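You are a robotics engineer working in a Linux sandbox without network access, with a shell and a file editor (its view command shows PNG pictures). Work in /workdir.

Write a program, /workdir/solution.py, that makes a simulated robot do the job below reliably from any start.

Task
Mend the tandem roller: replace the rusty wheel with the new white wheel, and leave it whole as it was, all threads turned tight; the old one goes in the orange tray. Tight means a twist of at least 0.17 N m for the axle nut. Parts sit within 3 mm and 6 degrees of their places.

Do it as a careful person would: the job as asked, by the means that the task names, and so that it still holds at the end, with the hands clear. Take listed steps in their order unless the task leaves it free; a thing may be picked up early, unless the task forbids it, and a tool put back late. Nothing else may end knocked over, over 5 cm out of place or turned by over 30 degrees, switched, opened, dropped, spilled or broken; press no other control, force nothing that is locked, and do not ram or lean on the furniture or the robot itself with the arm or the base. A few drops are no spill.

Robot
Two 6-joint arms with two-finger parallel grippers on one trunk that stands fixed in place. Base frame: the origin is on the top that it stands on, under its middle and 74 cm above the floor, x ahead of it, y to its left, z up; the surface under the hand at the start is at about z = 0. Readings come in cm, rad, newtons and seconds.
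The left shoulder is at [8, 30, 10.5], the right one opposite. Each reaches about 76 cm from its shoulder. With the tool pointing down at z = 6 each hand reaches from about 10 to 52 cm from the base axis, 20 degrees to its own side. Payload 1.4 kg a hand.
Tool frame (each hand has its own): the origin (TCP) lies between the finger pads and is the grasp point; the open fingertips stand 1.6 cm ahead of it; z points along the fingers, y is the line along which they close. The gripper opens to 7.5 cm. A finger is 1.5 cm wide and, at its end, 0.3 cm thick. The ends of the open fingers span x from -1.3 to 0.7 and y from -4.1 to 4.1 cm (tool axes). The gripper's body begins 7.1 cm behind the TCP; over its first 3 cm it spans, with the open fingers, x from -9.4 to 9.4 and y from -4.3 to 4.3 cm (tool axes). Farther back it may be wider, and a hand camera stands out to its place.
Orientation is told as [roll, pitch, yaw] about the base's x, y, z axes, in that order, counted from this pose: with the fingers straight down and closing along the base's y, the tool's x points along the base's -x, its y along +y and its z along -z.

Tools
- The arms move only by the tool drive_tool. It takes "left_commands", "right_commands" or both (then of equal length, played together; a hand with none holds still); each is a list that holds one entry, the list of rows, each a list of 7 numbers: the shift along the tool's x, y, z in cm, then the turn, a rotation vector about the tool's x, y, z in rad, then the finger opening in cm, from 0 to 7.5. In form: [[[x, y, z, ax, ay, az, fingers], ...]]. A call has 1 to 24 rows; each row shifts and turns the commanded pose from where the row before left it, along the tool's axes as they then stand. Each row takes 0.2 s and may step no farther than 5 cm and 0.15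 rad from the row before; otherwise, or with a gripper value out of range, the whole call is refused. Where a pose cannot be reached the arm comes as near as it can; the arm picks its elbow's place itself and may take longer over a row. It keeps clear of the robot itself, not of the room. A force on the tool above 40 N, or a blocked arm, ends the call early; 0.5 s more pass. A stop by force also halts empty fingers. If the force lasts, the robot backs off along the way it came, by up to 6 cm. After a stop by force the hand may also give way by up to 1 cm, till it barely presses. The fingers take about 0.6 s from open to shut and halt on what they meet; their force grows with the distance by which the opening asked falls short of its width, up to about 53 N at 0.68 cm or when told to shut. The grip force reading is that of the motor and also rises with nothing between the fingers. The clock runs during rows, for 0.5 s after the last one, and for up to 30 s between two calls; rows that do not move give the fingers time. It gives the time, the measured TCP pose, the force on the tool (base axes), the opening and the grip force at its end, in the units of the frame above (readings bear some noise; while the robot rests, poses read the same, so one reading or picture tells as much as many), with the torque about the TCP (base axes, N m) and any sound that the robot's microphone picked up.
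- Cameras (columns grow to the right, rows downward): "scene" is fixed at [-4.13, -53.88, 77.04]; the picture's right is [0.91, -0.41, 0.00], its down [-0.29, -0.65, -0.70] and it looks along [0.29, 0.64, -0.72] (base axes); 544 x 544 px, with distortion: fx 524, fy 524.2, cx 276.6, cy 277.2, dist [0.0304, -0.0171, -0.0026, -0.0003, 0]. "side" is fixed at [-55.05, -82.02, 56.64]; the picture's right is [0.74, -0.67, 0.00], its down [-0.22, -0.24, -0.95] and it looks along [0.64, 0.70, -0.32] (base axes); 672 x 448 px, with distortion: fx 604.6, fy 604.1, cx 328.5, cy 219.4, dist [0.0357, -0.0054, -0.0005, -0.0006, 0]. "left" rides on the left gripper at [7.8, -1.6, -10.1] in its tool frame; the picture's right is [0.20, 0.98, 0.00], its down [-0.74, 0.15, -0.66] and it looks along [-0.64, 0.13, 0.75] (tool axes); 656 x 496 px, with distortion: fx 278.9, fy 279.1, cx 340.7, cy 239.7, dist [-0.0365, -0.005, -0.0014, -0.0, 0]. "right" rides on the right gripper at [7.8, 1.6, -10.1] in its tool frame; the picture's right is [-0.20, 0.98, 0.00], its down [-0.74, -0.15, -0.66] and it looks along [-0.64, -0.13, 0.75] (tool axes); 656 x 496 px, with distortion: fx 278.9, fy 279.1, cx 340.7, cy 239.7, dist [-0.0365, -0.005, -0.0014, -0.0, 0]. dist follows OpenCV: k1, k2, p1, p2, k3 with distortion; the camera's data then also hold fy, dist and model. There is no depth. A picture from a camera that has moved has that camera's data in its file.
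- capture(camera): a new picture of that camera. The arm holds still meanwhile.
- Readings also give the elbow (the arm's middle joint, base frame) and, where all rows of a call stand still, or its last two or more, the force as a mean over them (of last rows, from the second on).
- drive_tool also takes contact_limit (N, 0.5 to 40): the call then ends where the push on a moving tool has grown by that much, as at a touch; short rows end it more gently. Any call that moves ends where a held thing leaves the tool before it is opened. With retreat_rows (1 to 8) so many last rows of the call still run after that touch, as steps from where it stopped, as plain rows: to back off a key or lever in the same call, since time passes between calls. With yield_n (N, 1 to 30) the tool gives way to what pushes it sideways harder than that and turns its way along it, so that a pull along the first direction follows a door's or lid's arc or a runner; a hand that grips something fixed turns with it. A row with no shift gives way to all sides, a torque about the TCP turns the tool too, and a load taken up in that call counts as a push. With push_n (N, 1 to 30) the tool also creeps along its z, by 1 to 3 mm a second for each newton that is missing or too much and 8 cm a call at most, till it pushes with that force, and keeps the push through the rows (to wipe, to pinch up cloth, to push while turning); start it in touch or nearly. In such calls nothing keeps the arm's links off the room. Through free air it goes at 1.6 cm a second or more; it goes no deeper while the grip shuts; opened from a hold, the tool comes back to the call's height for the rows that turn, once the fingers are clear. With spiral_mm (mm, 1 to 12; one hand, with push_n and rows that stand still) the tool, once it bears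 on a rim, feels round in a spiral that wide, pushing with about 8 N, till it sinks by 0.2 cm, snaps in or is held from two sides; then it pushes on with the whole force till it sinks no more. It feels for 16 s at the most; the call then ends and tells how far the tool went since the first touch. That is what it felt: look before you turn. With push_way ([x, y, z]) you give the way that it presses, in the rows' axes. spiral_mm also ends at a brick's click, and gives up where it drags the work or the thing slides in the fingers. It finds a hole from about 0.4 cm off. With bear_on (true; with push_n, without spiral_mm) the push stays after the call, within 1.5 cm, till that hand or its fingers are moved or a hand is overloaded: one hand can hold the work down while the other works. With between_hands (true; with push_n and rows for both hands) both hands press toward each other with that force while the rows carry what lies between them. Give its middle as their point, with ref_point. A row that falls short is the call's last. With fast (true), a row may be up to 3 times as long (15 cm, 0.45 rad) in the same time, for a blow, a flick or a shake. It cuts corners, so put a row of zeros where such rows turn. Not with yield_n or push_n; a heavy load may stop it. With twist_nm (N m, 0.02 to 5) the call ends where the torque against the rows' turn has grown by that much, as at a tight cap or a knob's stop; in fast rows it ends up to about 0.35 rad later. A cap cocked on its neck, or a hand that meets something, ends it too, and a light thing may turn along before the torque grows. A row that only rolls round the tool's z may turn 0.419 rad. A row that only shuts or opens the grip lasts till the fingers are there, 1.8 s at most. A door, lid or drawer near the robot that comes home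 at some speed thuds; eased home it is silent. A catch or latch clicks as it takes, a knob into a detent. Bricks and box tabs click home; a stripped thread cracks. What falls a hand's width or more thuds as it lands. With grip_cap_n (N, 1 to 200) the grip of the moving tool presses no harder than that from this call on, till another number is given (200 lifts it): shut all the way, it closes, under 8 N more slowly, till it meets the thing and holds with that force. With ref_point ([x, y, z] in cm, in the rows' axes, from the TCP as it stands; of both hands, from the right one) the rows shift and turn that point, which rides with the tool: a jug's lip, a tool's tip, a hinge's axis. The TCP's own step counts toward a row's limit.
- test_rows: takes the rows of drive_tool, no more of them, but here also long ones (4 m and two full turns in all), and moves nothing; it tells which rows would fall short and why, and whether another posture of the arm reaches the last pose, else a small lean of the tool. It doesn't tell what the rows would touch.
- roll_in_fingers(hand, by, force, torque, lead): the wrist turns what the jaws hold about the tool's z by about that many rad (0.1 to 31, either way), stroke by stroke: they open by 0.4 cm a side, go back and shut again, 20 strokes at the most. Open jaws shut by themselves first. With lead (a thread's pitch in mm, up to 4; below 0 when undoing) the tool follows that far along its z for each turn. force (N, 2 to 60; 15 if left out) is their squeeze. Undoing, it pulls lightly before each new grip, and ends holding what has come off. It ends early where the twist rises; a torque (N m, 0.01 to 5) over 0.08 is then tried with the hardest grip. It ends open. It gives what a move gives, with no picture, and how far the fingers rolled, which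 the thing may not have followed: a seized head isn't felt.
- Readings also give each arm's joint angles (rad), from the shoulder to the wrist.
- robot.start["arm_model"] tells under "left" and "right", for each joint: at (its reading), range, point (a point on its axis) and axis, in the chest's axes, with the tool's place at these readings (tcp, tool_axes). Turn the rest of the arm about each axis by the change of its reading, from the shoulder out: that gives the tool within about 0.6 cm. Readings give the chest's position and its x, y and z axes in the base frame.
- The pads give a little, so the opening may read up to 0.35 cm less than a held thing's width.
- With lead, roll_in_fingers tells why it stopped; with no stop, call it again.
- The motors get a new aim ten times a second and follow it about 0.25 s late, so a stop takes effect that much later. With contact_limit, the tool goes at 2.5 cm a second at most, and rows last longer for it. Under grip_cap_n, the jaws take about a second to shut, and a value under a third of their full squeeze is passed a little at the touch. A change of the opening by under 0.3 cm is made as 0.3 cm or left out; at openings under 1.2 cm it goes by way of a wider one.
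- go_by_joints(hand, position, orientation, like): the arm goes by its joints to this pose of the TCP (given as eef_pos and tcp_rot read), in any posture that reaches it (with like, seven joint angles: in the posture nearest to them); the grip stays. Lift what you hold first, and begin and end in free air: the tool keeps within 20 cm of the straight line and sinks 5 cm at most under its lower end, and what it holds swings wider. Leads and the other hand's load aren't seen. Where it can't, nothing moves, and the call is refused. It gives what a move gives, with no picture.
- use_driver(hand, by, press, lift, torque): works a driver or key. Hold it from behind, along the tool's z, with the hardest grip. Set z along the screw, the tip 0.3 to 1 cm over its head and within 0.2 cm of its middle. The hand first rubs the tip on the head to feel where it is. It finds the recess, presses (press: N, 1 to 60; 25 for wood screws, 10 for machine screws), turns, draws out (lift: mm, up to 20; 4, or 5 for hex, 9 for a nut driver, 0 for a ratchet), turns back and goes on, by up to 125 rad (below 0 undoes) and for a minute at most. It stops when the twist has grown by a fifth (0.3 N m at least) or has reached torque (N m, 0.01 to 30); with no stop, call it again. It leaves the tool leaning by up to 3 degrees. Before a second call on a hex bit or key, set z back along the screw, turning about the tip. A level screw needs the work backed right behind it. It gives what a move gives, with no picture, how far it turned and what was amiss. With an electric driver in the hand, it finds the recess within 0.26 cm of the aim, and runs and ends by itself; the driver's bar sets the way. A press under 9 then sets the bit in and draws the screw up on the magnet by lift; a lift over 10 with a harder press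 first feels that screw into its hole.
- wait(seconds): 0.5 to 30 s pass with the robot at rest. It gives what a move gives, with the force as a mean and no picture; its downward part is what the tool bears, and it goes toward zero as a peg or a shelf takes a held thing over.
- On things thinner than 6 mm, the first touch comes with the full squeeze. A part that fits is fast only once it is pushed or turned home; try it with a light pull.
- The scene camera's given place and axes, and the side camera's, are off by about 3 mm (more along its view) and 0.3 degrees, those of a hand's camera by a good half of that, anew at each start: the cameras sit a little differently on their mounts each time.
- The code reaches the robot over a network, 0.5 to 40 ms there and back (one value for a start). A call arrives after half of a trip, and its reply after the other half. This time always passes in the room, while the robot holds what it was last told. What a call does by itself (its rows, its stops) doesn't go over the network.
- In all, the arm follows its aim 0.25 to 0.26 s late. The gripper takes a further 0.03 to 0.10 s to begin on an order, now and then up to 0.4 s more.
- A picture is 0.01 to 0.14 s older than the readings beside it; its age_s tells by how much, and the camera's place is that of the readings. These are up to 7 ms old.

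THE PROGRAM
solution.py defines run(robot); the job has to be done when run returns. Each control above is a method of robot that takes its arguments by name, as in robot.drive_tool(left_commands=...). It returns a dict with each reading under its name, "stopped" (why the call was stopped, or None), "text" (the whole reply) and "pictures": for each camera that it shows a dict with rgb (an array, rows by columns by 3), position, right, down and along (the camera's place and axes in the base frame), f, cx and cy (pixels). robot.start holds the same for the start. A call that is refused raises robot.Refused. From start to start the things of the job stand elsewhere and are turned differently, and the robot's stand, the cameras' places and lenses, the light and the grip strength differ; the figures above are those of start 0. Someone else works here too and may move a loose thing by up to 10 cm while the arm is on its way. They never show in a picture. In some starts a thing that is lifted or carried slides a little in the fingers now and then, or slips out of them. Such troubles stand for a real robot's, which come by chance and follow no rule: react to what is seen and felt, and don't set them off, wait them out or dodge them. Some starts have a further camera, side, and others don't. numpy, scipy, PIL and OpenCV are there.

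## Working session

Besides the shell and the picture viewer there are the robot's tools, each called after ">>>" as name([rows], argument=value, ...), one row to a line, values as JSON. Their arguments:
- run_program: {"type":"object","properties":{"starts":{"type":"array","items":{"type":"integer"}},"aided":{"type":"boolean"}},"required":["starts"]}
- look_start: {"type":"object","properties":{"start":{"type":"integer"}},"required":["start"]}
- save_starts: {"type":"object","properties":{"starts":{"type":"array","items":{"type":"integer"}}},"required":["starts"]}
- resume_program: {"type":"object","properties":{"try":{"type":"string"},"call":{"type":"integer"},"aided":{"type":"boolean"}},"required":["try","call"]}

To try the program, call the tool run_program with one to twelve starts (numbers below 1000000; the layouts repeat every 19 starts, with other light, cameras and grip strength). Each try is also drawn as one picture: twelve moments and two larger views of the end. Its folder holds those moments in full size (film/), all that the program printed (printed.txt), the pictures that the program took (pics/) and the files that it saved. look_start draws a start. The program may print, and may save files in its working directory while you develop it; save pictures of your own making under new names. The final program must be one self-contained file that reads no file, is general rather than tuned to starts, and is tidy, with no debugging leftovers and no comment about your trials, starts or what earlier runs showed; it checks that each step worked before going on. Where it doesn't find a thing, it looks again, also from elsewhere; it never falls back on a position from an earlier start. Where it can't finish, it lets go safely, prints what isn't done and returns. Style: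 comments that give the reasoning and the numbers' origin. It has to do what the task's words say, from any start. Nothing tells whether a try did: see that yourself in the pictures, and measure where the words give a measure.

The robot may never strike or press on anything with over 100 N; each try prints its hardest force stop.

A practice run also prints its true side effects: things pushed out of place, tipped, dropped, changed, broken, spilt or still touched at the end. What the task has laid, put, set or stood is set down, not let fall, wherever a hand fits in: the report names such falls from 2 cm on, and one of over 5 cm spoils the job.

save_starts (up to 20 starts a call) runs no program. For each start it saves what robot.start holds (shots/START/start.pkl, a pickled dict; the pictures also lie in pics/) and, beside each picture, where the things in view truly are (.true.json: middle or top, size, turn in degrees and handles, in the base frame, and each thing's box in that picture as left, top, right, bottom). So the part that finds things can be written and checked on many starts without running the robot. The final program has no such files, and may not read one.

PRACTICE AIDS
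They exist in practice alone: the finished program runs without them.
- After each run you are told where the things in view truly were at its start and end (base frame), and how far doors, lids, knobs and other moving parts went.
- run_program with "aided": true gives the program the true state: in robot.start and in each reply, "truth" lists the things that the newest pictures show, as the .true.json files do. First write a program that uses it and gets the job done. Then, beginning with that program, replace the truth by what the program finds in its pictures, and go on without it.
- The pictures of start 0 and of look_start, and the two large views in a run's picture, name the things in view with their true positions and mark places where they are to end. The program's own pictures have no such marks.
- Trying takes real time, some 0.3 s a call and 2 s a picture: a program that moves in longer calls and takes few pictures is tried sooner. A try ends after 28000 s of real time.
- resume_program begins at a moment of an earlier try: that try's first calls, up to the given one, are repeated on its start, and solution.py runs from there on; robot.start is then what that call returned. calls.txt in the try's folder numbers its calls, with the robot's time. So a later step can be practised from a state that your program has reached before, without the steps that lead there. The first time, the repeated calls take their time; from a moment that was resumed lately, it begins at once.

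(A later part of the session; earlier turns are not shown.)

>>> run_program(starts=[323,327,331,320,335,337,338,339,340,341,342,343], aided=true)

```text
start 323: the program ran to its end; ended at 667 s after 482 calls; force stops 0; side effects: none; picture: runs/043_start323/film.png
truly, at the start (base frame, cm): white wheel middle [32.8, 4.6, 2.4], turned -90.0 degrees; white wheel middle [18.0, 23.2, 0.8], turned -49.0 degrees; side plate middle [33.5, 1.0, 4.1], turned -90.0 degrees; axle nut middle [32.8, 4.6, 4.2], turned -90.0 degrees; axle nut middle [32.8, -2.6, 4.2], turned -90.0 degrees; rusty wheel middle [32.8, -2.6, 2.4], turned -90.0 degrees; orange tray top [32.8, -22.5, 0.4], turned -90.0 degrees; orange tray middle [32.8, -22.5, 1.5], turned -90.0 degrees; plate gasket middle [35.8, -43.5, 2.0], turned 0.0 degrees; parts board middle [33.8, -46.5, 0.9], turned -90.0 degrees; plate nut middle [22.0, -40.7, 1.5], turned -90.0 degrees; backplate middle [35.8, -50.7, 2.1], turned 0.0 degrees; plate nut middle [22.0, -46.3, 1.5], turned -90.0 degrees; leaflet middle [59.7, 1.9, 13.3], turned -90.0 degrees; door offcut middle [37.8, -69.0, 3.2], turned -90.0 degrees; leaflet middle [58.9, -69.0, 13.3], turned -90.0 degrees
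truly, at the end (base frame, cm): white wheel middle [32.8, 4.6, 2.4], turned -90.0 degrees; white wheel middle [18.0, 23.2, 0.8], turned -49.0 degrees; side plate middle [33.5, 1.0, 4.1], turned -90.0 degrees; axle nut middle [32.8, 4.6, 4.2], turned -90.0 degrees; axle nut middle [8.7, -11.4, 0.7], turned 76.0 degrees; rusty wheel middle [32.8, -2.6, 2.4], turned -91.0 degrees; orange tray top [32.8, -22.5, 0.4], turned -90.0 degrees; orange tray middle [32.8, -22.5, 1.5], turned -90.0 degrees; plate gasket middle [35.8, -43.5, 2.0], turned 0.0 degrees; parts board middle [33.8, -46.5, 0.9], turned -90.0 degrees; plate nut middle [22.0, -40.7, 1.5], turned -90.0 degrees; backplate middle [35.8, -50.7, 2.1], turned 0.0 degrees; plate nut middle [22.0, -46.3, 1.5], turned -90.0 degrees; thumb turn middle [22.0, -52.1, 1.9], turned -90.0 degrees; leaflet middle [59.7, 1.9, 13.3], turned -90.0 degrees; door offcut middle [37.8, -69.0, 3.2], turned -90.0 degrees
done ++++++++

start 327: the program ran to its end; ended at 602 s after 465 calls; force stops 0; side effects: none; picture: runs/043_start327/film.png
truly, at the start (base frame, cm): white wheel middle [32.8, 14.6, 2.4], turned -90.0 degrees; white wheel middle [42.8, 15.4, 0.8], turned -155.0 degrees; side plate middle [33.5, 11.0, 4.1], turned -90.0 degrees; axle nut middle [32.8, 14.6, 4.2], turned -90.0 degrees; axle nut middle [32.8, 7.4, 4.2], turned -90.0 degrees; rusty wheel middle [32.8, 7.4, 2.4], turned -90.0 degrees; orange tray top [32.8, -12.5, 0.4], turned -90.0 degrees; plate gasket middle [35.8, -33.5, 2.0], turned 0.0 degrees; parts board middle [33.8, -36.5, 0.9], turned -90.0 degrees; backplate middle [35.8, -40.7, 2.1], turned 0.0 degrees; plate nut middle [22.0, -30.7, 1.5], turned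 -90.0 degrees; leaflet middle [59.3, 19.6, 13.3], turned -91.0 degrees; orange tray middle [32.8, -12.5, 1.5], turned -90.0 degrees; plate nut middle [22.0, -36.3, 1.5], turned -90.0 degrees; thumb turn middle [22.0, -42.1, 1.9], turned -90.0 degrees; door offcut middle [37.8, -59.0, 3.2], turned -90.0 degrees
truly, at the end (base frame, cm): white wheel middle [32.8, 14.6, 2.4], turned -90.0 degrees; white wheel middle [42.8, 15.4, 0.8], turned -155.0 degrees; side plate middle [33.5, 11.0, 4.1], turned -90.0 degrees; axle nut middle [24.4, 12.7, 0.7], turned 69.0 degrees; axle nut middle [32.8, 7.4, 4.2], turned -90.0 degrees; rusty wheel middle [32.8, 7.4, 2.4], turned -90.0 degrees; orange tray top [32.8, -12.5, 0.4], turned -90.0 degrees; plate gasket middle [35.8, -33.5, 2.0], turned 0.0 degrees; parts board middle [33.8, -36.5, 0.9], turned -90.0 degrees; backplate middle [35.8, -40.7, 2.1], turned 0.0 degrees; plate nut middle [22.0, -30.7, 1.5], turned -90.0 degrees; leaflet middle [59.3, 19.6, 13.3], turned -91.0 degrees; orange tray middle [32.8, -12.5, 1.5], turned -90.0 degrees; plate nut middle [22.0, -36.3, 1.5], turned -90.0 degrees; thumb turn middle [22.0, -42.1, 1.9], turned -90.0 degrees; door offcut middle [37.8, -59.0, 3.2], turned -90.0 degrees
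done ++++++++

start 331: the program ran to its end; ended at 928 s after 647 calls; force stops 0; side effects: none; picture: runs/043_start331/film.png
truly, at the start (base frame, cm): white wheel middle [32.8, 4.6, 2.4], turned -90.0 degrees; white wheel middle [22.0, 16.6, 0.8], turned 46.0 degrees; side plate middle [33.5, 1.0, 4.1], turned -90.0 degrees; axle nut middle [32.8, 4.6, 4.2], turned -90.0 degrees; axle nut middle [32.8, -2.6, 4.2], turned -90.0 degrees; rusty wheel middle [32.8, -2.6, 2.4], turned -90.0 degrees; orange tray top [32.8, -22.5, 0.4], turned -90.0 degrees; orange tray middle [32.8, -22.5, 1.5], turned -90.0 degrees; plate gasket middle [35.8, -43.5, 2.0], turned 0.0 degrees; parts board middle [33.8, -46.5, 0.9], turned -90.0 degrees; plate nut middle [22.0, -40.7, 1.5], turned -90.0 degrees; backplate middle [35.8, -50.7, 2.1], turned 0.0 degrees; plate nut middle [22.0, -46.3, 1.5], turned -90.0 degrees; leaflet middle [57.4, 6.4, 13.3], turned -97.0 degrees; thumb turn middle [22.0, -52.1, 1.9], turned -90.0 degrees; door offcut middle [37.8, -69.0, 3.2], turned -90.0 degrees
truly, at the end (base frame, cm): white wheel middle [32.8, 4.6, 2.4], turned -90.0 degrees; white wheel middle [22.0, 16.6, 0.8], turned 46.0 degrees; side plate middle [33.5, 1.0, 4.1], turned -90.0 degrees; axle nut middle [32.8, 4.6, 4.2], turned -90.0 degrees; axle nut middle [6.4, -1.5, 1.2], turned 25.0 degrees; rusty wheel middle [32.8, -2.6, 2.4], turned -90.0 degrees; orange tray top [32.8, -22.5, 0.4], turned -90.0 degrees; orange tray middle [32.8, -22.5, 1.5], turned -90.0 degrees; plate gasket middle [35.8, -43.5, 2.0], turned 0.0 degrees; parts board middle [33.8, -46.5, 0.9], turned -90.0 degrees; backplate middle [35.8, -50.7, 2.1], turned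 0.0 degrees; plate nut middle [22.0, -40.7, 1.5], turned -90.0 degrees; plate nut middle [22.0, -46.3, 1.5], turned -90.0 degrees; leaflet middle [57.4, 6.4, 13.3], turned -97.0 degrees; thumb turn middle [22.0, -52.1, 1.9], turned -90.0 degrees; door offcut middle [37.8, -69.0, 3.2], turned -90.0 degrees
done +++++-

start 320: the program ran to its end; ended at 818 s after 531 calls; force stops 0; side effects: none; picture: runs/043_start320/film.png
truly, at the start (base frame, cm): white wheel middle [27.8, 4.6, 2.4], turned -90.0 degrees; white wheel middle [11.0, 7.1, 0.8], turned -127.0 degrees; side plate middle [28.5, 1.0, 4.1], turned -90.0 degrees; axle nut middle [27.8, 4.6, 4.2], turned -90.0 degrees; axle nut middle [27.8, -2.6, 4.2], turned -90.0 degrees; rusty wheel middle [27.8, -2.6, 2.4], turned -90.0 degrees; orange tray top [27.8, -22.5, 0.4], turned -90.0 degrees; orange tray middle [27.8, -22.5, 1.5], turned -90.0 degrees; plate gasket middle [30.8, -43.5, 2.0], turned 0.0 degrees; parts board middle [28.8, -46.5, 0.9], turned -90.0 degrees; backplate middle [30.8, -50.7, 2.1], turned 0.0 degrees; plate nut middle [17.0, -40.7, 1.5], turned -90.0 degrees; leaflet middle [51.0, 0.0, 13.3], turned -91.0 degrees; thumb turn middle [17.0, -52.1, 1.9], turned -90.0 degrees; door offcut middle [32.8, -69.0, 3.2], turned -90.0 degrees; leaflet middle [53.9, -69.0, 13.3], turned -90.0 degrees
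truly, at the end (base frame, cm): white wheel middle [27.8, 4.6, 2.4], turned -90.0 degrees; white wheel middle [11.0, 7.1, 0.8], turned -127.0 degrees; side plate middle [28.5, 1.0, 4.1], turned -90.0 degrees; axle nut middle [27.8, 4.6, 4.2], turned -90.0 degrees; axle nut middle [17.7, -11.0, 1.2], turned -74.0 degrees; rusty wheel middle [27.8, -2.6, 2.4], turned -90.0 degrees; orange tray top [27.8, -22.5, 0.4], turned -90.0 degrees; orange tray middle [27.8, -22.5, 1.5], turned -90.0 degrees; plate gasket middle [30.8, -43.5, 2.0], turned 0.0 degrees; parts board middle [28.8, -46.5, 0.9], turned -90.0 degrees; backplate middle [30.8, -50.7, 2.1], turned 0.0 degrees; plate nut middle [17.0, -40.7, 1.5], turned -90.0 degrees; leaflet middle [51.0, 0.0, 13.3], turned -91.0 degrees; thumb turn middle [17.0, -52.1, 1.9], turned -90.0 degrees; door offcut middle [32.8, -69.0, 3.2], turned -90.0 degrees; leaflet middle [53.9, -69.0, 13.3], turned -90.0 degrees
done ++++-

start 335: the program ran to its end; ended at 982 s after 690 calls; force stops 0; side effects: none; picture: runs/043_start335/film.png
truly, at the start (base frame, cm): white wheel middle [32.8, 14.6, 2.4], turned -90.0 degrees; white wheel middle [17.8, 8.9, 0.8], turned 7.0 degrees; side plate middle [33.5, 11.0, 4.1], turned -90.0 degrees; axle nut middle [32.8, 14.6, 4.2], turned -90.0 degrees; axle nut middle [32.8, 7.4, 4.2], turned -90.0 degrees; rusty wheel middle [32.8, 7.4, 2.4], turned -90.0 degrees; orange tray top [32.8, -12.5, 0.4], turned -90.0 degrees; plate gasket middle [35.8, -33.5, 2.0], turned 0.0 degrees; leaflet middle [52.4, 20.5, 13.3], turned -75.0 degrees; parts board middle [33.8, -36.5, 0.9], turned -90.0 degrees; backplate middle [35.8, -40.7, 2.1], turned 0.0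 degrees; plate nut middle [22.0, -30.7, 1.5], turned -90.0 degrees; orange tray middle [32.8, -12.5, 1.5], turned -90.0 degrees; plate nut middle [22.0, -36.3, 1.5], turned -90.0 degrees; thumb turn middle [22.0, -42.1, 1.9], turned -90.0 degrees; door offcut middle [37.8, -59.0, 3.2], turned -90.0 degrees
truly, at the end (base frame, cm): white wheel middle [32.8, 14.6, 2.4], turned -90.0 degrees; white wheel middle [17.7, 8.9, 0.8], turned 6.0 degrees; side plate middle [33.5, 11.0, 4.1], turned -90.0 degrees; axle nut middle [32.8, 14.6, 4.2], turned -90.0 degrees; axle nut middle [13.7, -7.6, 0.7], turned 64.0 degrees; rusty wheel middle [32.8, 7.4, 2.4], turned -90.0 degrees; orange tray top [32.8, -12.5, 0.4], turned -90.0 degrees; plate gasket middle [35.8, -33.5, 2.0], turned 0.0 degrees; leaflet middle [52.4, 20.5, 13.3], turned -75.0 degrees; parts board middle [33.8, -36.5, 0.9], turned -90.0 degrees; backplate middle [35.8, -40.7, 2.1], turned 0.0 degrees; plate nut middle [22.0, -30.7, 1.5], turned -90.0 degrees; orange tray middle [32.8, -12.5, 1.5], turned -90.0 degrees; plate nut middle [22.0, -36.3, 1.5], turned -90.0 degrees; thumb turn middle [22.0, -42.1, 1.9], turned -90.0 degrees; door offcut middle [37.8, -59.0, 3.2], turned -90.0 degrees
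done ++++++++

start 337: the program ran to its end; ended at 530 s after 356 calls; force stops 0; side effects: none; picture: runs/043_start337/film.png
truly, at the start (base frame, cm): white wheel middle [27.8, 9.6, 2.4], turned -90.0 degrees; white wheel middle [22.0, 30.0, 0.8], turned -60.0 degrees; side plate middle [28.5, 6.0, 4.1], turned -90.0 degrees; axle nut middle [27.8, 9.6, 4.2], turned -90.0 degrees; axle nut middle [27.8, 2.4, 4.2], turned -90.0 degrees; rusty wheel middle [27.8, 2.4, 2.4], turned -90.0 degrees; orange tray top [27.8, -17.5, 0.4], turned -90.0 degrees; plate gasket middle [30.8, -38.5, 2.0], turned 0.0 degrees; parts board middle [28.8, -41.5, 0.9], turned -90.0 degrees; orange tray middle [27.8, -17.5, 1.5], turned -90.0 degrees; backplate middle [30.8, -45.7, 2.1], turned 0.0 degrees; plate nut middle [17.0, -35.7, 1.5], turned -90.0 degrees; leaflet middle [47.6, 3.3, 13.3], turned -90.0 degrees; door offcut middle [32.8, -64.0, 3.2], turned -90.0 degrees; leaflet middle [53.9, -64.0, 13.3], turned -90.0 degrees
truly, at the end (base frame, cm): white wheel middle [27.8, 9.6, 2.4], turned -90.0 degrees; white wheel middle [22.0, 30.0, 0.8], turned -60.0 degrees; side plate middle [28.5, 6.0, 4.1], turned -90.0 degrees; axle nut middle [27.8, 9.6, 4.2], turned -90.0 degrees; axle nut middle [6.2, 3.4, 0.7], turned 146.0 degrees; rusty wheel middle [27.8, 2.4, 2.4], turned -90.0 degrees; orange tray top [27.8, -17.5, 0.4], turned -90.0 degrees; plate gasket middle [30.8, -38.5, 2.0], turned 0.0 degrees; parts board middle [28.8, -41.5, 0.9], turned -90.0 degrees; orange tray middle [27.8, -17.5, 1.5], turned -90.0 degrees; backplate middle [30.8, -45.7, 2.1], turned 0.0 degrees; plate nut middle [17.0, -35.7, 1.5], turned -90.0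 degrees; leaflet middle [47.6, 3.3, 13.3], turned -90.0 degrees; door offcut middle [32.8, -64.0, 3.2], turned -90.0 degrees; leaflet middle [53.9, -64.0, 13.3], turned -90.0 degrees
done +++-

start 338: the program ran to its end; ended at 962 s after 653 calls; force stops 0; side effects: none; picture: runs/043_start338/film.png
truly, at the start (base frame, cm): white wheel middle [32.8, 4.6, 2.4], turned -90.0 degrees; white wheel middle [25.5, -7.5, 0.8], turned -108.0 degrees; side plate middle [33.5, 1.0, 4.1], turned -90.0 degrees; axle nut middle [32.8, 4.6, 4.2], turned -90.0 degrees; axle nut middle [32.8, -2.6, 4.2], turned -90.0 degrees; rusty wheel middle [32.8, -2.6, 2.4], turned -90.0 degrees; orange tray top [32.8, -22.5, 0.4], turned -90.0 degrees; orange tray middle [32.8, -22.5, 1.5], turned -90.0 degrees; plate gasket middle [35.8, -43.5, 2.0], turned 0.0 degrees; parts board middle [33.8, -46.5, 0.9], turned -90.0 degrees; plate nut middle [22.0, -40.7, 1.5], turned -90.0 degrees; backplate middle [35.8, -50.7, 2.1], turned 0.0 degrees; leaflet middle [54.8, 9.5, 13.3], turned -89.0 degrees; plate nut middle [22.0, -46.3, 1.5], turned -90.0 degrees; thumb turn middle [22.0, -52.1, 1.9], turned -90.0 degrees; door offcut middle [37.8, -69.0, 3.2], turned -90.0 degrees
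truly, at the end (base frame, cm): white wheel middle [32.8, 4.6, 2.4], turned -90.0 degrees; white wheel middle [25.5, -7.6, 0.8], turned -108.0 degrees; side plate middle [33.5, 1.0, 4.1], turned -90.0 degrees; axle nut middle [32.8, 4.6, 4.2], turned -90.0 degrees; axle nut middle [18.9, 0.7, 0.7], turned 83.0 degrees; rusty wheel middle [32.8, -2.6, 2.4], turned -90.0 degrees; orange tray top [32.8, -22.5, 0.4], turned -90.0 degrees; orange tray middle [32.8, -22.5, 1.5], turned -90.0 degrees; plate gasket middle [35.8, -43.5, 2.0], turned 0.0 degrees; parts board middle [33.8, -46.5, 0.9], turned -90.0 degrees; backplate middle [35.8, -50.7, 2.1], turned 0.0 degrees; plate nut middle [22.0, -40.7, 1.5], turned -90.0 degrees; leaflet middle [54.8, 9.5, 13.3], turned -89.0 degrees; plate nut middle [22.0, -46.3, 1.5], turned -90.0 degrees; thumb turn middle [22.0, -52.1, 1.9], turned -90.0 degrees; door offcut middle [37.8, -69.0, 3.2], turned -90.0 degrees
done ++++++++

start 339: the program ran to its end; ended at 467 s after 266 calls; force stops 0; side effects: none; picture: runs/043_start339/film.png
truly, at the start (base frame, cm): white wheel middle [27.8, 4.6, 2.4], turned -90.0 degrees; white wheel middle [11.0, 7.1, 0.8], turned -127.0 degrees; side plate middle [28.5, 1.0, 4.1], turned -90.0 degrees; axle nut middle [27.8, 4.6, 4.2], turned -90.0 degrees; axle nut middle [27.8, -2.6, 4.2], turned -90.0 degrees; rusty wheel middle [27.8, -2.6, 2.4], turned -90.0 degrees; orange tray top [27.8, -22.5, 0.4], turned -90.0 degrees; orange tray middle [27.8, -22.5, 1.5], turned -90.0 degrees; plate gasket middle [30.8, -43.5, 2.0], turned 0.0 degrees; parts board middle [28.8, -46.5, 0.9], turned -90.0 degrees; backplate middle [30.8, -50.7, 2.1], turned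 0.0 degrees; plate nut middle [17.0, -40.7, 1.5], turned -90.0 degrees; plate nut middle [17.0, -46.3, 1.5], turned -90.0 degrees; leaflet middle [51.0, 0.0, 13.3], turned -91.0 degrees; thumb turn middle [17.0, -52.1, 1.9], turned -90.0 degrees; door offcut middle [32.8, -69.0, 3.2], turned -90.0 degrees
truly, at the end (base frame, cm): white wheel middle [27.8, 4.6, 2.4], turned -90.0 degrees; white wheel middle [11.0, 7.1, 0.8], turned -127.0 degrees; side plate middle [28.5, 1.0, 4.1], turned -90.0 degrees; axle nut middle [-13.3, -14.2, 1.2], turned 23.0 degrees; axle nut middle [27.8, -2.6, 4.2], turned -90.0 degrees; rusty wheel middle [27.8, -2.6, 2.4], turned -90.0 degrees; orange tray top [27.8, -22.5, 0.4], turned -90.0 degrees; orange tray middle [27.8, -22.5, 1.5], turned -90.0 degrees; plate gasket middle [30.8, -43.5, 2.0], turned 0.0 degrees; parts board middle [28.8, -46.5, 0.9], turned -90.0 degrees; backplate middle [30.8, -50.7, 2.1], turned 0.0 degrees; plate nut middle [17.0, -40.7, 1.5], turned -90.0 degrees; plate nut middle [17.0, -46.3, 1.5], turned -90.0 degrees; leaflet middle [51.0, 0.0, 13.3], turned -91.0 degrees; thumb turn middle [17.0, -52.1, 1.9], turned -90.0 degrees; door offcut middle [32.8, -69.0, 3.2], turned -90.0 degrees
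done -

start 340: the program ran to its end; ended at 812 s after 554 calls; force stops 0; side effects: none; picture: runs/043_start340/film.png
truly, at the start (base frame, cm): white wheel middle [37.8, 9.6, 2.4], turned -90.0 degrees; white wheel middle [21.5, 18.6, 0.8], turned 46.0 degrees; side plate middle [38.5, 6.0, 4.1], turned -90.0 degrees; axle nut middle [37.8, 9.6, 4.2], turned -90.0 degrees; axle nut middle [37.8, 2.4, 4.2], turned -90.0 degrees; rusty wheel middle [37.8, 2.4, 2.4], turned -90.0 degrees; orange tray top [37.8, -17.5, 0.4], turned -90.0 degrees; plate gasket middle [40.8, -38.5, 2.0], turned 0.0 degrees; orange tray middle [37.8, -17.5, 1.5], turned -90.0 degrees; parts board middle [38.8, -41.5, 0.9], turned -90.0 degrees; plate nut middle [27.0, -35.7, 1.5], turned -90.0 degrees; backplate middle [40.8, -45.7, 2.1], turned 0.0 degrees; plate nut middle [27.0, -41.3, 1.5], turned -90.0 degrees; thumb turn middle [27.0, -47.1, 1.9], turned -90.0 degrees; leaflet middle [62.1, 10.3, 13.3], turned -94.0 degrees; door offcut middle [42.8, -64.0, 3.2], turned -90.0 degrees
truly, at the end (base frame, cm): white wheel middle [37.8, 9.6, 2.4], turned -90.0 degrees; white wheel middle [21.5, 18.6, 0.8], turned 46.0 degrees; side plate middle [38.5, 6.0, 4.1], turned -90.0 degrees; axle nut middle [37.8, 9.6, 4.2], turned -90.0 degrees; axle nut middle [28.2, 4.4, 0.7], turned -104.0 degrees; rusty wheel middle [37.8, 2.4, 2.4], turned -90.0 degrees; orange tray top [37.8, -17.5, 0.4], turned -90.0 degrees; plate gasket middle [40.8, -38.5, 2.0], turned 0.0 degrees; orange tray middle [37.8, -17.5, 1.5], turned -90.0 degrees; parts board middle [38.8, -41.5, 0.9], turned -90.0 degrees; plate nut middle [27.0, -35.7, 1.5], turned -90.0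 degrees; backplate middle [40.8, -45.7, 2.1], turned 0.0 degrees; plate nut middle [27.0, -41.3, 1.5], turned -90.0 degrees; thumb turn middle [27.0, -47.1, 1.9], turned -90.0 degrees; leaflet middle [62.1, 10.3, 13.3], turned -94.0 degrees; door offcut middle [42.8, -64.0, 3.2], turned -90.0 degrees
done ++++++++

start 341: the program ran to its end; ended at 814 s after 519 calls; force stops 0; side effects: none; picture: runs/043_start341/film.png
truly, at the start (base frame, cm): white wheel middle [27.8, 9.6, 2.4], turned -90.0 degrees; white wheel middle [16.4, 13.4, 0.8], turned -51.0 degrees; side plate middle [28.5, 6.0, 4.1], turned -90.0 degrees; axle nut middle [27.8, 9.6, 4.2], turned -90.0 degrees; axle nut middle [27.8, 2.4, 4.2], turned -90.0 degrees; rusty wheel middle [27.8, 2.4, 2.4], turned -90.0 degrees; orange tray top [27.8, -17.5, 0.4], turned -90.0 degrees; plate gasket middle [30.8, -38.5, 2.0], turned 0.0 degrees; parts board middle [28.8, -41.5, 0.9], turned -90.0 degrees; orange tray middle [27.8, -17.5, 1.5], turned -90.0 degrees; backplate middle [30.8, -45.7, 2.1], turned 0.0 degrees; leaflet middle [49.0, 16.2, 13.3], turned -75.0 degrees; plate nut middle [17.0, -35.7, 1.5], turned -90.0 degrees; plate nut middle [17.0, -41.3, 1.5], turned -90.0 degrees; door offcut middle [32.8, -64.0, 3.2], turned -90.0 degrees; leaflet middle [53.9, -64.0, 13.3], turned -90.0 degrees
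truly, at the end (base frame, cm): white wheel middle [27.8, 9.6, 2.4], turned -90.0 degrees; white wheel middle [16.4, 13.4, 0.8], turned -51.0 degrees; side plate middle [28.5, 6.0, 4.1], turned -90.0 degrees; axle nut middle [27.8, 9.6, 4.2], turned -90.0 degrees; axle nut middle [25.2, -28.9, 1.2], turned 45.0 degrees; rusty wheel middle [27.8, 2.4, 2.4], turned -90.0 degrees; orange tray top [27.8, -17.5, 0.4], turned -90.0 degrees; plate gasket middle [30.8, -38.5, 2.0], turned 0.0 degrees; parts board middle [28.8, -41.5, 0.9], turned -90.0 degrees; orange tray middle [27.8, -17.5, 1.5], turned -90.0 degrees; backplate middle [30.8, -45.7, 2.1], turned 0.0 degrees; leaflet middle [49.0, 16.2, 13.3], turned -75.0 degrees; plate nut middle [17.0, -35.7, 1.5], turned -90.0 degrees; plate nut middle [17.0, -41.3, 1.5], turned -90.0 degrees; door offcut middle [32.8, -64.0, 3.2], turned -90.0 degrees; leaflet middle [53.9, -64.0, 13.3], turned -90.0 degrees
done +++-

start 342: the program ran to its end; ended at 876 s after 600 calls; force stops 0; side effects: none; picture: runs/043_start342/film.png
truly, at the start (base frame, cm): white wheel middle [32.8, 4.6, 2.4], turned -90.0 degrees; white wheel middle [18.0, 23.2, 0.8], turned -49.0 degrees; side plate middle [33.5, 1.0, 4.1], turned -90.0 degrees; axle nut middle [32.8, 4.6, 4.2], turned -90.0 degrees; axle nut middle [32.8, -2.6, 4.2], turned -90.0 degrees; rusty wheel middle [32.8, -2.6, 2.4], turned -90.0 degrees; orange tray top [32.8, -22.5, 0.4], turned -90.0 degrees; orange tray middle [32.8, -22.5, 1.5], turned -90.0 degrees; plate gasket middle [35.8, -43.5, 2.0], turned 0.0 degrees; parts board middle [33.8, -46.5, 0.9], turned -90.0 degrees; plate nut middle [22.0, -40.7, 1.5], turned -90.0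 degrees; backplate middle [35.8, -50.7, 2.1], turned 0.0 degrees; plate nut middle [22.0, -46.3, 1.5], turned -90.0 degrees; thumb turn middle [22.0, -52.1, 1.9], turned -90.0 degrees; leaflet middle [59.7, 1.9, 13.3], turned -90.0 degrees; door offcut middle [37.8, -69.0, 3.2], turned -90.0 degrees
truly, at the end (base frame, cm): white wheel middle [32.8, 4.6, 2.4], turned -90.0 degrees; white wheel middle [18.0, 23.2, 0.8], turned -49.0 degrees; side plate middle [33.5, 1.0, 4.1], turned -90.0 degrees; axle nut middle [32.8, 4.6, 4.2], turned -90.0 degrees; axle nut middle [18.2, -5.4, 0.7], turned 91.0 degrees; rusty wheel middle [32.8, -2.6, 2.4], turned -90.0 degrees; orange tray top [32.8, -22.5, 0.4], turned -90.0 degrees; orange tray middle [32.8, -22.5, 1.5], turned -90.0 degrees; plate gasket middle [35.8, -43.5, 2.0], turned 0.0 degrees; parts board middle [33.8, -46.5, 0.9], turned -90.0 degrees; plate nut middle [22.0, -40.7, 1.5], turned -90.0 degrees; backplate middle [35.8, -50.7, 2.1], turned 0.0 degrees; plate nut middle [22.0, -46.3, 1.5], turned -90.0 degrees; thumb turn middle [22.0, -52.1, 1.9], turned -90.0 degrees; leaflet middle [59.7, 1.9, 13.3], turned -90.0 degrees; door offcut middle [37.8, -69.0, 3.2], turned -90.0 degrees
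done ++++++++

start 343: the program ran to its end; ended at 836 s after 547 calls; force stops 0; side effects: none; picture: runs/043_start343/film.png
truly, at the start (base frame, cm): white wheel middle [37.8, 9.6, 2.4], turned -90.0 degrees; white wheel middle [26.7, 9.3, 0.8], turned -147.0 degrees; side plate middle [38.5, 6.0, 4.1], turned -90.0 degrees; axle nut middle [37.8, 9.6, 4.2], turned -90.0 degrees; axle nut middle [37.8, 2.4, 4.2], turned -90.0 degrees; rusty wheel middle [37.8, 2.4, 2.4], turned -90.0 degrees; orange tray top [37.8, -17.5, 0.4], turned -90.0 degrees; plate gasket middle [40.8, -38.5, 2.0], turned 0.0 degrees; orange tray middle [37.8, -17.5, 1.5], turned -90.0 degrees; parts board middle [38.8, -41.5, 0.9], turned -90.0 degrees; plate nut middle [27.0, -35.7, 1.5], turned -90.0 degrees; backplate middle [40.8, -45.7, 2.1], turned 0.0 degrees; plate nut middle [27.0, -41.3, 1.5], turned -90.0 degrees; thumb turn middle [27.0, -47.1, 1.9], turned -90.0 degrees; leaflet middle [61.5, -1.4, 13.3], turned -91.0 degrees; door offcut middle [42.8, -64.0, 3.2], turned -90.0 degrees
truly, at the end (base frame, cm): white wheel middle [37.8, 9.6, 2.4], turned -90.0 degrees; white wheel middle [16.9, 7.2, 0.8], turned -141.0 degrees; side plate middle [38.5, 6.0, 4.1], turned -90.0 degrees; axle nut middle [37.8, 9.6, 4.2], turned -90.0 degrees; axle nut middle [30.4, 5.5, 0.7], turned -3.0 degrees; rusty wheel middle [37.8, 2.4, 2.4], turned -90.0 degrees; orange tray top [37.8, -17.5, 0.4], turned -90.0 degrees; plate gasket middle [40.8, -38.5, 2.0], turned 0.0 degrees; orange tray middle [37.8, -17.5, 1.5], turned -90.0 degrees; parts board middle [38.8, -41.5, 0.9], turned -90.0 degrees; plate nut middle [27.0, -35.7, 1.5], turned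 -90.0 degrees; backplate middle [40.8, -45.7, 2.1], turned 0.0 degrees; plate nut middle [27.0, -41.3, 1.5], turned -90.0 degrees; thumb turn middle [27.0, -47.1, 1.9], turned -90.0 degrees; leaflet middle [61.5, -1.4, 13.3], turned -91.0 degrees; door offcut middle [42.8, -64.0, 3.2], turned -90.0 degrees
done ++++++++
```

```bash
cd /workdir; for s in 331 320 337 339 341; do echo "#### $s"; f=runs/043_start$s/log.txt; n=$(grep -n "DROP" $f | tail -1 | cut -d: -f1); tail -n +$n $f | grep -E "DROP|LANDED|PRINT|!!" | cut -c1-200 | head -30; done
```

```text
#### 331
[469 670s] DROP axle nut [-0.5  -2.97  5.69]
[473 674s] LANDED true [0.  3.6 3.6] tilt 0 yaw -90.0
[562 806s] PRINT Trouble: the axle nut is not to be found.
[646 925s] PRINT Trouble: the axle nut is not to be found.
[646 925s] PRINT NOT CLEARED 5 
[647 928s] PRINT done +++++-
#### 320
[295 436s] DROP axle nut [-2.77 -2.72  5.81]
[299 439s] LANDED true [-7.7 -1.2  0. ] tilt 180 yaw 155.0
[308 449s] PRINT roll_over [-7.7  -1.23  0.49] [ 0.02  0.03 -1.  ]
[434 662s] PRINT Trouble: the axle nut is not to be found.
[530 815s] PRINT Trouble: the axle nut is not to be found.
[530 815s] PRINT NOT CLEARED 4 
[531 818s] PRINT done ++++-
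#### 337
[303 458s] DROP axle nut [-0.6  -3.14  5.8 ]
[307 462s] LANDED true [0.  3.6 3.6] tilt 0 yaw -90.0
[323 485s] PRINT drag [-21.62  -2.61   1.  ] [0. 0. 1.]
[323 485s] PRINT Trouble: no hand gets at the axle nut as it lies.
[329 493s] PRINT drag [-21.61  -2.58   1.08] [0. 0. 1.]
[329 493s] PRINT Trouble: no hand gets at the axle nut as it lies.
[335 500s] PRINT drag [-21.64  -2.6    1.04] [0. 0. 1.]
[335 500s] PRINT Trouble: no hand gets at the axle nut as it lies.
[341 508s] PRINT drag [-21.64  -2.61   1.03] [0. 0. 1.]
[341 508s] PRINT Trouble: no hand gets at the axle nut as it lies.
[347 515s] PRINT drag [-21.64  -2.62   1.09] [0. 0. 1.]
[347 515s] PRINT Trouble: no hand gets at the axle nut as it lies.
[353 522s] PRINT drag [-21.64  -2.62   1.08] [0. 0. 1.]
[353 522s] PRINT Trouble: no hand gets at the axle nut as it lies.
[355 526s] PRINT NOT CLEARED 3 no hand gets at the axle nut as it lies
[356 530s] PRINT done +++-
#### 339
[61 133s] DROP axle nut [-3.56  2.01  5.16]
[65 137s] LANDED true [ 0.  -3.6  3.6] tilt 0 yaw -90.0
[172 314s] PRINT Trouble: the axle nut is not to be found.
[265 464s] PRINT Trouble: the axle nut is not to be found.
[265 464s] PRINT NOT CLEARED 0 
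[266 467s] PRINT done -
#### 341
[268 418s] DROP axle nut [-2.72 -3.05  5.89]
[272 422s] LANDED true [0.  3.6 3.6] tilt 0 yaw -90.0
[284 442s] PRINT roll_over [-14.36   0.     0.5 ] [ 0.04 -0.01 -1.  ]
[293 453s] PRINT Trouble: the fingers met something on their way down.
[298 461s] PRINT roll_over [-14.37   0.     0.49] [ 0.03 -0.01 -1.  ]
[414 651s] PRINT Trouble: the axle nut is not to be found.
[518 812s] PRINT Trouble: the axle nut is not to be found.
[518 812s] PRINT NOT CLEARED 3 
[519 814s] PRINT done +++-
```

```bash
cd /workdir && f=runs/043_start320/log.txt; n=$(grep -n "DROP" $f | tail -1 | cut -d: -f1); tail -n +$n $f | cut -c1-190 | head -110
```

```text
[295 436s] DROP axle nut [-2.77 -2.72  5.81]
[298 439s]    jaws 1.4 [-2.82 -2.89  7.66] yaw 45 tilt 2.3 w 1.44 g 0.1 F [-3.7, -3.2, -0.5] T -0.03
[299 439s] LANDED true [-7.7 -1.2  0. ] tilt 180 yaw 155.0
[299 439s] RECOVER right axle nut
[301 441s]    jaws 3.8 [-2.85 -2.87  7.67] yaw 45 tilt 2.3 w 3.84 g 0.1 F [0.2, 0.6, -1.1] T 0.02
[302 442s]    travel [-2.85 -2.87  9.92] -> [-2.81 -2.9   9.85] yaw 45 tilt 2.1 w 3.84 g 0.0 F [-0.4, 0.8, -2.6] T -0.03
[302 442s] go right [-4.42 -5.23  9.  ] 56 tilt 0
[304 444s] look right 135 0.97 corr [0.16 0.06 0.02] [-0.1 -0.3 -0.5] at [-4.38 -5.23  8.82] yaw 56 tilt 0.4 w 7.49
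[304 444s]    NOT1 axle nut 12 0.21 [-3.11 -2.9   3.18] tilt 0.1 yaw 45.3 0.0 true [-7.7 -1.2  0. ] tilt 180 yaw 155.0
[304 444s]    seen4 axle nut 46 0.82 [-7.68 -1.22 -0.36] tilt 0.1 yaw 0.0 1.0 true [-7.7 -1.2  0. ] tilt 180 yaw 155.0
[304 444s]    seen100 axle nut 56 1.0 [-7.67 -1.16  1.15] tilt 177.8 yaw -180.0 1.0 true [-7.7 -1.2  0. ] tilt 180 yaw 155.0
[304 444s] go right [-7.69 -1.23  2.4 ] 45 tilt 0
[306 448s] look right 78 0.88 corr [ 0.09 -0.06 -0.05] [-0.2  0.1 -0. ] at [-7.61 -1.33  5.48] yaw 45 tilt 0.3 w 3.81
[306 448s]    seen1 axle nut 56 1.0 [-7.67 -1.23  1.23] tilt 177.9 yaw 179.8 1.0 true [-7.7 -1.2  0. ] tilt 180 yaw 155.0
[306 448s]    seen4 axle nut 44 0.79 [-7.65 -1.21 -0.45] tilt 0.2 yaw -180.0 1.0 true [-7.7 -1.2  0. ] tilt 180 yaw 155.0
[306 448s] go right [-7.7  -1.24  2.39] 45 tilt 0
[308 449s] look right 75 0.87 corr [-0.01 -0.01 -0.03] [-0.2  0.   0.1] at [-7.71 -1.36  5.28] yaw 45 tilt 0.5 w 3.81
[308 449s]    seen1 axle nut 56 1.0 [-7.65 -1.22  1.21] tilt 178.1 yaw 179.8 1.0 true [-7.7 -1.2  0. ] tilt 180 yaw 155.0
[308 449s] PRINT roll_over [-7.7  -1.23  0.49] [ 0.02  0.03 -1.  ]
[308 449s] go left [-8.03 -0.65  1.86] -60 tilt 42
[308 449s] go right [ 11.93 -30.8   12.55] 0 tilt 2
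[312 460s] look left 57 0.86 corr [ 0.11 -0.02  0.07] [ 0.3 -0.1 -0.1] at [-8.1  -0.49  5.08] yaw -60 tilt 41.5 w 3.81
[313 462s]    travel [-8.03 -0.65  1.86] -> [-8.13 -0.33  1.56] yaw -60 tilt 40.9 w 3.78 g 0.1 F [-1.1, 1.6, 6.5] T -0.1
[319 467s]    settle 2.65 calls 6
[320 468s]    jaws 1.4 [-8.06 -0.53  1.65] yaw -60 tilt 41.4 w 2.27 g 49.0 F [-0.8, 1.2, 1.0] T -0.03
[321 468s] overview scene
[322 468s] look left 34 0.81 corr [ 0.04 -0.    0.04] [ 0.1 -0.1  0. ] at [-8.02 -0.53  1.7 ] yaw -60 tilt 41.3 w 2.27
[322 468s] spot axle nut [ -9.76 -10.78   0.  ]
[322 468s] go left [-10.54 -11.02   2.42] -165 tilt 29
[323 470s]    travel [-8.02 -0.53  2.88] -> [-7.91 -0.78  3.18] yaw -60 tilt 41.9 w 2.27 g 49.3 F [-0.6, -0.8, -2.8] T -0.03
[326 478s]    travel [-10.54 -11.02   2.32] -> [-10.64 -10.97   2.81] yaw -165 tilt 28.7 w 2.27 g 49.3 F [-0.1, 0.3, 2.0] T -0.01
[327 480s]    jaws 3.8 [-10.58 -10.93   2.88] yaw -165 tilt 28.7 w 3.78 g 0.1 F [0.6, -0.4, 0.1] T 0.0
[328 481s]    travel [-10.58 -10.93   5.01] -> [-10.52 -11.03   5.04] yaw -165 tilt 28.8 w 3.78 g 0.0 F [0.3, -0.3, -1.8] T -0.01
[328 481s] go right [-11.25 -13.11   9.  ] 60 tilt 0
[328 481s] go left [12.19 28.11 11.88] 0 tilt 1
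[329 482s]    travel [-10.52 -11.03   5.5 ] -> [-10.51 -11.07   5.66] yaw -165 tilt 28.9 w 3.78 g 0.1 F [0.8, -0.7, -2.9] T -0.05
[334 495s] look right 52 1.0 corr [-0.19  0.1   0.05] [ 0.4  0.2 -0.1] at [-11.35 -13.08   8.83] yaw 60 tilt 0.5 w 7.49
[334 495s]    NOT1 axle nut 9 0.16 [ -9.66 -11.19   0.79] tilt 0.1 yaw 43.0 0.56 true [-10.1 -12.   -0.3] tilt 90 yaw -74.0
[334 495s]    NOT5 axle nut 24 0.43 [ -9.87 -11.79   0.01] tilt 0.2 yaw 0.0 0.98 true [-10.1 -12.   -0.3] tilt 90 yaw -74.0
[334 495s]    seen125 axle nut 31 0.61 [ -9.37 -11.53   1.29] tilt 91.1 yaw 31.4 1.0 true [-10.1 -12.   -0.3] tilt 90 yaw -74.0
[334 495s] go right [-11.25 -13.11   9.  ] 94 tilt 0
[336 499s] look right 95 0.89 corr [-0.1   0.06 -0.07] [ 0.2  0.  -0. ] at [-11.32 -13.02   9.05] yaw 94 tilt 0.5 w 7.49
[336 499s]    NOT1 axle nut 11 0.2 [-10.18 -10.78   0.84] tilt 0.1 yaw 43.0 0.33 true [-10.1 -12.   -0.3] tilt 90 yaw -74.0
[336 499s]    NOT5 axle nut 11 0.2 [-10.18 -10.78   0.84] tilt 0.1 yaw 43.0 0.33 true [-10.1 -12.   -0.3] tilt 90 yaw -74.0
[336 499s]    NOT125 axle nut 26 0.5 [-10.31 -10.88   1.06] tilt 89.4 yaw -2.7 0.83 true [-10.1 -12.   -0.3] tilt 90 yaw -74.0
[337 499s] overview scene
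[337 499s] go right [-11.2  -13.14   9.  ] 60 tilt 0
[339 503s] look right 50 1.0 corr [-0.07  0.04  0.09] [-0.1 -0.1  0.5] at [-11.3  -13.17   8.99] yaw 61 tilt 0.7 w 7.49
[339 503s]    NOT1 axle nut 20 0.36 [ -9.97 -11.79  -0.05] tilt 0.1 yaw 0.0 0.98 true [-10.1 -12.   -0.3] tilt 90 yaw -74.0
[339 503s]    NOT5 axle nut 23 0.41 [ -9.92 -11.79  -0.  ] tilt 0.2 yaw -0.0 1.0 true [-10.1 -12.   -0.3] tilt 90 yaw -74.0
[339 503s]    seen125 axle nut 33 0.63 [ -9.38 -11.52   1.27] tilt 90.6 yaw 30.7 1.0 true [-10.1 -12.   -0.3] tilt 90 yaw -74.0
[339 503s] go right [-11.2  -13.14   9.  ] 94 tilt 0
[341 507s] look right 93 0.87 corr [ 0.15 -0.11 -0.07] [-0.1 -0.1 -0.4] at [-11.04 -13.31   8.96] yaw 94 tilt 0.1 w 7.49
[341 507s]    NOT1 axle nut 19 0.34 [-10.02 -11.72  -0.09] tilt 0.1 yaw 0.0 0.92 true [-10.1 -12.   -0.3] tilt 90 yaw -74.0
[341 507s]    NOT5 axle nut 19 0.34 [-10.02 -11.72  -0.09] tilt 0.1 yaw 0.0 0.92 true [-10.1 -12.   -0.3] tilt 90 yaw -74.0
[341 507s]    NOT125 axle nut 26 0.5 [-10.36 -10.93   1.1 ] tilt 89.9 yaw -11.9 0.83 true [-10.1 -12.   -0.3] tilt 90 yaw -74.0
[341 507s] go right [ 11.93 -30.8   12.55] 0 tilt 2
[343 513s] overview scene
[344 513s] overview side
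[344 513s] go left [ 0.81 12.08  9.  ] -36 tilt 0
[347 518s] look left 138 0.93 corr [-0.18 -0.04  0.26] [-0.6  0.   0.2] at [ 0.65 11.95  9.18] yaw -36 tilt 0.4 w 7.46
[347 518s]    NOT1 axle nut 6 0.11 [ 4.09 10.06  1.4 ] tilt 0.0 yaw -0.0 0.0 true [0.  3.6 3.6] tilt 0 yaw -90.0
[347 518s]    NOT4 axle nut 6 0.11 [ 4.09 10.06  1.4 ] tilt 0.0 yaw -0.0 0.0 true [0.  3.6 3.6] tilt 0 yaw -90.0
[347 518s]    NOT100 axle nut 5 0.08 [ 3.68 10.18  1.65] tilt 23.9 yaw 0.2 0.0 true [0.  3.6 3.6] tilt 0 yaw -90.0
[347 518s] go left [ 0.81 12.08  9.  ] -2 tilt 0
[349 521s] look left 131 0.98 corr [-0.04 -0.12 -0.07] [-0.  -0.2 -0.3] at [ 0.76 11.98  8.87] yaw -3 tilt 0.3 w 7.46
[349 521s]    NOT1 axle nut 6 0.11 [4.01 9.94 1.41] tilt 0.0 yaw -0.0 0.0 true [0.  3.6 3.6] tilt 0 yaw -90.0
[349 521s]    NOT5 axle nut 6 0.11 [4.01 9.94 1.41] tilt 0.0 yaw -0.0 0.0 true [0.  3.6 3.6] tilt 0 yaw -90.0
[349 521s]    NOT125 axle nut 7 0.11 [ 3.66 10.16  1.65] tilt 24.4 yaw 0.2 0.0 true [0.  3.6 3.6] tilt 0 yaw -90.0
[349 521s] go left [ 0.81 17.45  9.  ] -27 tilt 0
[351 525s] look left 113 0.94 corr [ 0.01 -0.02  0.05] [ 0.1 -0.2  0.1] at [ 0.81 17.43  9.12] yaw -26 tilt 0.5 w 7.46
[351 525s]    NOT1 axle nut 0 0.0 [ 7.3  14.18  0.  ] tilt 0.0 yaw -0.0 0.0 true [0.  3.6 3.6] tilt 0 yaw -90.0
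[351 525s]    NOT3 axle nut 0 0.0 [ 7.3  14.18  0.  ] tilt 0.0 yaw -0.0 0.0 true [0.  3.6 3.6] tilt 0 yaw -90.0
[351 525s]    NOT75 axle nut 0 0.0 [ 7.15 14.61  0.28] tilt 25.8 yaw -0.0 0.0 true [0.  3.6 3.6] tilt 0 yaw -90.0
[351 525s] go left [ 0.81 17.45  9.  ] 8 tilt 0
[353 528s] look left 86 0.91 corr [0.   0.05 0.  ] [ 0.2 -0.1  0. ] at [ 0.72 17.53  9.02] yaw 8 tilt 0.2 w 7.46
[353 528s]    NOT1 axle nut 0 0.0 [ 7.3  14.18  0.  ] tilt 0.0 yaw -0.0 0.0 true [0.  3.6 3.6] tilt 0 yaw -90.0
[353 528s]    NOT4 axle nut 0 0.0 [ 7.3  14.18  0.  ] tilt 0.0 yaw -0.0 0.0 true [0.  3.6 3.6] tilt 0 yaw -90.0
[353 528s]    NOT100 axle nut 0 0.0 [ 7.15 14.56  0.28] tilt 25.8 yaw -0.0 0.0 true [0.  3.6 3.6] tilt 0 yaw -90.0
[353 528s] go left [ 0.85 14.84  9.  ] -32 tilt 0
[355 532s] look left 135 0.94 corr [ 0.11  0.06 -0.01] [-0.2 -0.1  0.5] at [ 0.73 15.    8.87] yaw -31 tilt 0.3 w 7.46
[355 532s]    NOT1 axle nut 10 0.18 [ 5.66 12.32  0.03] tilt 0.1 yaw -0.0 0.0 true [0.  3.6 3.6] tilt 0 yaw -90.0
[355 532s]    NOT4 axle nut 10 0.18 [ 5.66 12.32  0.03] tilt 0.1 yaw -0.0 0.0 true [0.  3.6 3.6] tilt 0 yaw -90.0
[355 532s]    NOT100 axle nut 9 0.14 [ 5.54 12.45  0.31] tilt 25.8 yaw 0.3 0.0 true [0.  3.6 3.6] tilt 0 yaw -90.0
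[355 532s] go left [ 0.85 14.84  9.  ] 3 tilt 0
[357 535s] look left 107 0.96 corr [-0.13 -0.12 -0.03] [-0.1  0.2 -0.5] at [ 0.61 14.88  8.84] yaw 2 tilt 0.5 w 7.46
[357 535s]    NOT1 axle nut 6 0.11 [ 5.58 11.92 -0.  ] tilt 0.0 yaw 0.0 0.0 true [0.  3.6 3.6] tilt 0 yaw -90.0
[357 535s]    NOT4 axle nut 6 0.11 [ 5.58 11.92 -0.  ] tilt 0.0 yaw 0.0 0.0 true [0.  3.6 3.6] tilt 0 yaw -90.0
[357 535s]    NOT100 axle nut 7 0.11 [ 5.5  12.51  0.26] tilt 26.6 yaw -0.6 0.0 true [0.  3.6 3.6] tilt 0 yaw -90.0
[357 535s] go left [-5.64 15.18 14.  ] -40 tilt 0
[358 538s]    travel [ 0.61 14.88 10.57] -> [ 0.58 14.9  10.62] yaw 3 tilt 0.7 w 7.46 g 0.0 F [0.4, -0.4, -1.8] T -0.01
[360 540s] look left 134 0.98 corr [ 0.02  0.12 -0.06] [ 0.  -0.1  0.4] at [-5.61 15.32 14.13] yaw -40 tilt 0.5 w 7.46
[360 540s] go left [-6.54  9.09  9.  ] -52 tilt 0
[362 542s] look left 67 0.89 corr [-0.03  0.12  0.08] [ 0.2 -0.   0.1] at [-6.72  9.2   8.95] yaw -52 tilt 0.6 w 7.46
[362 542s]    NOT1 axle nut 8 0.14 [-5.3   6.91  1.36] tilt 0.0 yaw 0.0 0.0 true [0.  3.6 3.6] tilt 0 yaw -90.0
[362 542s]    NOT5 axle nut 8 0.14 [-5.3   6.91  1.36] tilt 0.0 yaw 0.0 0.0 true [0.  3.6 3.6] tilt 0 yaw -90.0
[362 542s]    seen125 axle nut 27 0.66 [-10.09 -11.08   1.13] tilt 88.7 yaw -57.2 0.96 true [-10.1 -12.   -0.3] tilt 90 yaw -74.0
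[362 542s] go right [ -9.67 -11.73   3.11] 60 tilt 0
[362 542s] go left [12.19 28.11 11.88] 0 tilt 1
[366 554s] look right 57 0.92 corr [ 0.02 -0.03 -0.01] [ 0.1 -0.2  0. ] at [ -9.88 -11.59   6.58] yaw 60 tilt 0.1 w 3.81
[366 554s]    NOT1 axle nut 11 0.31 [-10.31 -11.     1.24] tilt 82.5 yaw -48.6 0.96 true [-10.1 -12.   -0.3] tilt 90 yaw -74.0
[366 554s]    NOT4 axle nut 23 0.41 [ -9.74 -11.89   0.31] tilt 0.3 yaw -57.2 0.94 true [-10.1 -12.   -0.3] tilt 90 yaw -74.0
[366 554s]    seen100 axle nut 31 0.61 [ -9.34 -11.51   1.18] tilt 89.2 yaw 29.3 1.0 true [-10.1 -12.   -0.3] tilt 90 yaw -74.0
[366 554s] go left [ 0.45 20.12  9.  ] -21 tilt 0
[366 554s] go right [ 11.93 -30.8   12.55] 0 tilt 2
[370 562s] look left 111 0.94 corr [ 0.05 -0.1  -0.  ] [-0.3  0.1 -0.2] at [ 0.57 19.99  9.06] yaw -21 tilt 0.3 w 7.46
[370 562s]    NOT1 axle nut 0 0.0 [ 6.06 17.94  0.  ] tilt 0.0 yaw -0.0 0.0 true [0.  3.6 3.6] tilt 0 yaw -90.0
[370 562s]    NOT4 axle nut 0 0.0 [ 6.06 17.94  0.  ] tilt 0.0 yaw -0.0 0.0 true [0.  3.6 3.6] tilt 0 yaw -90.0
[370 562s]    NOT100 axle nut 0 0.0 [ 5.92 18.34  0.28] tilt 25.8 yaw -0.0 0.0 true [0.  3.6 3.6] tilt 0 yaw -90.0
[370 562s] go left [ 0.45 20.12  9.  ] 13 tilt 0
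```

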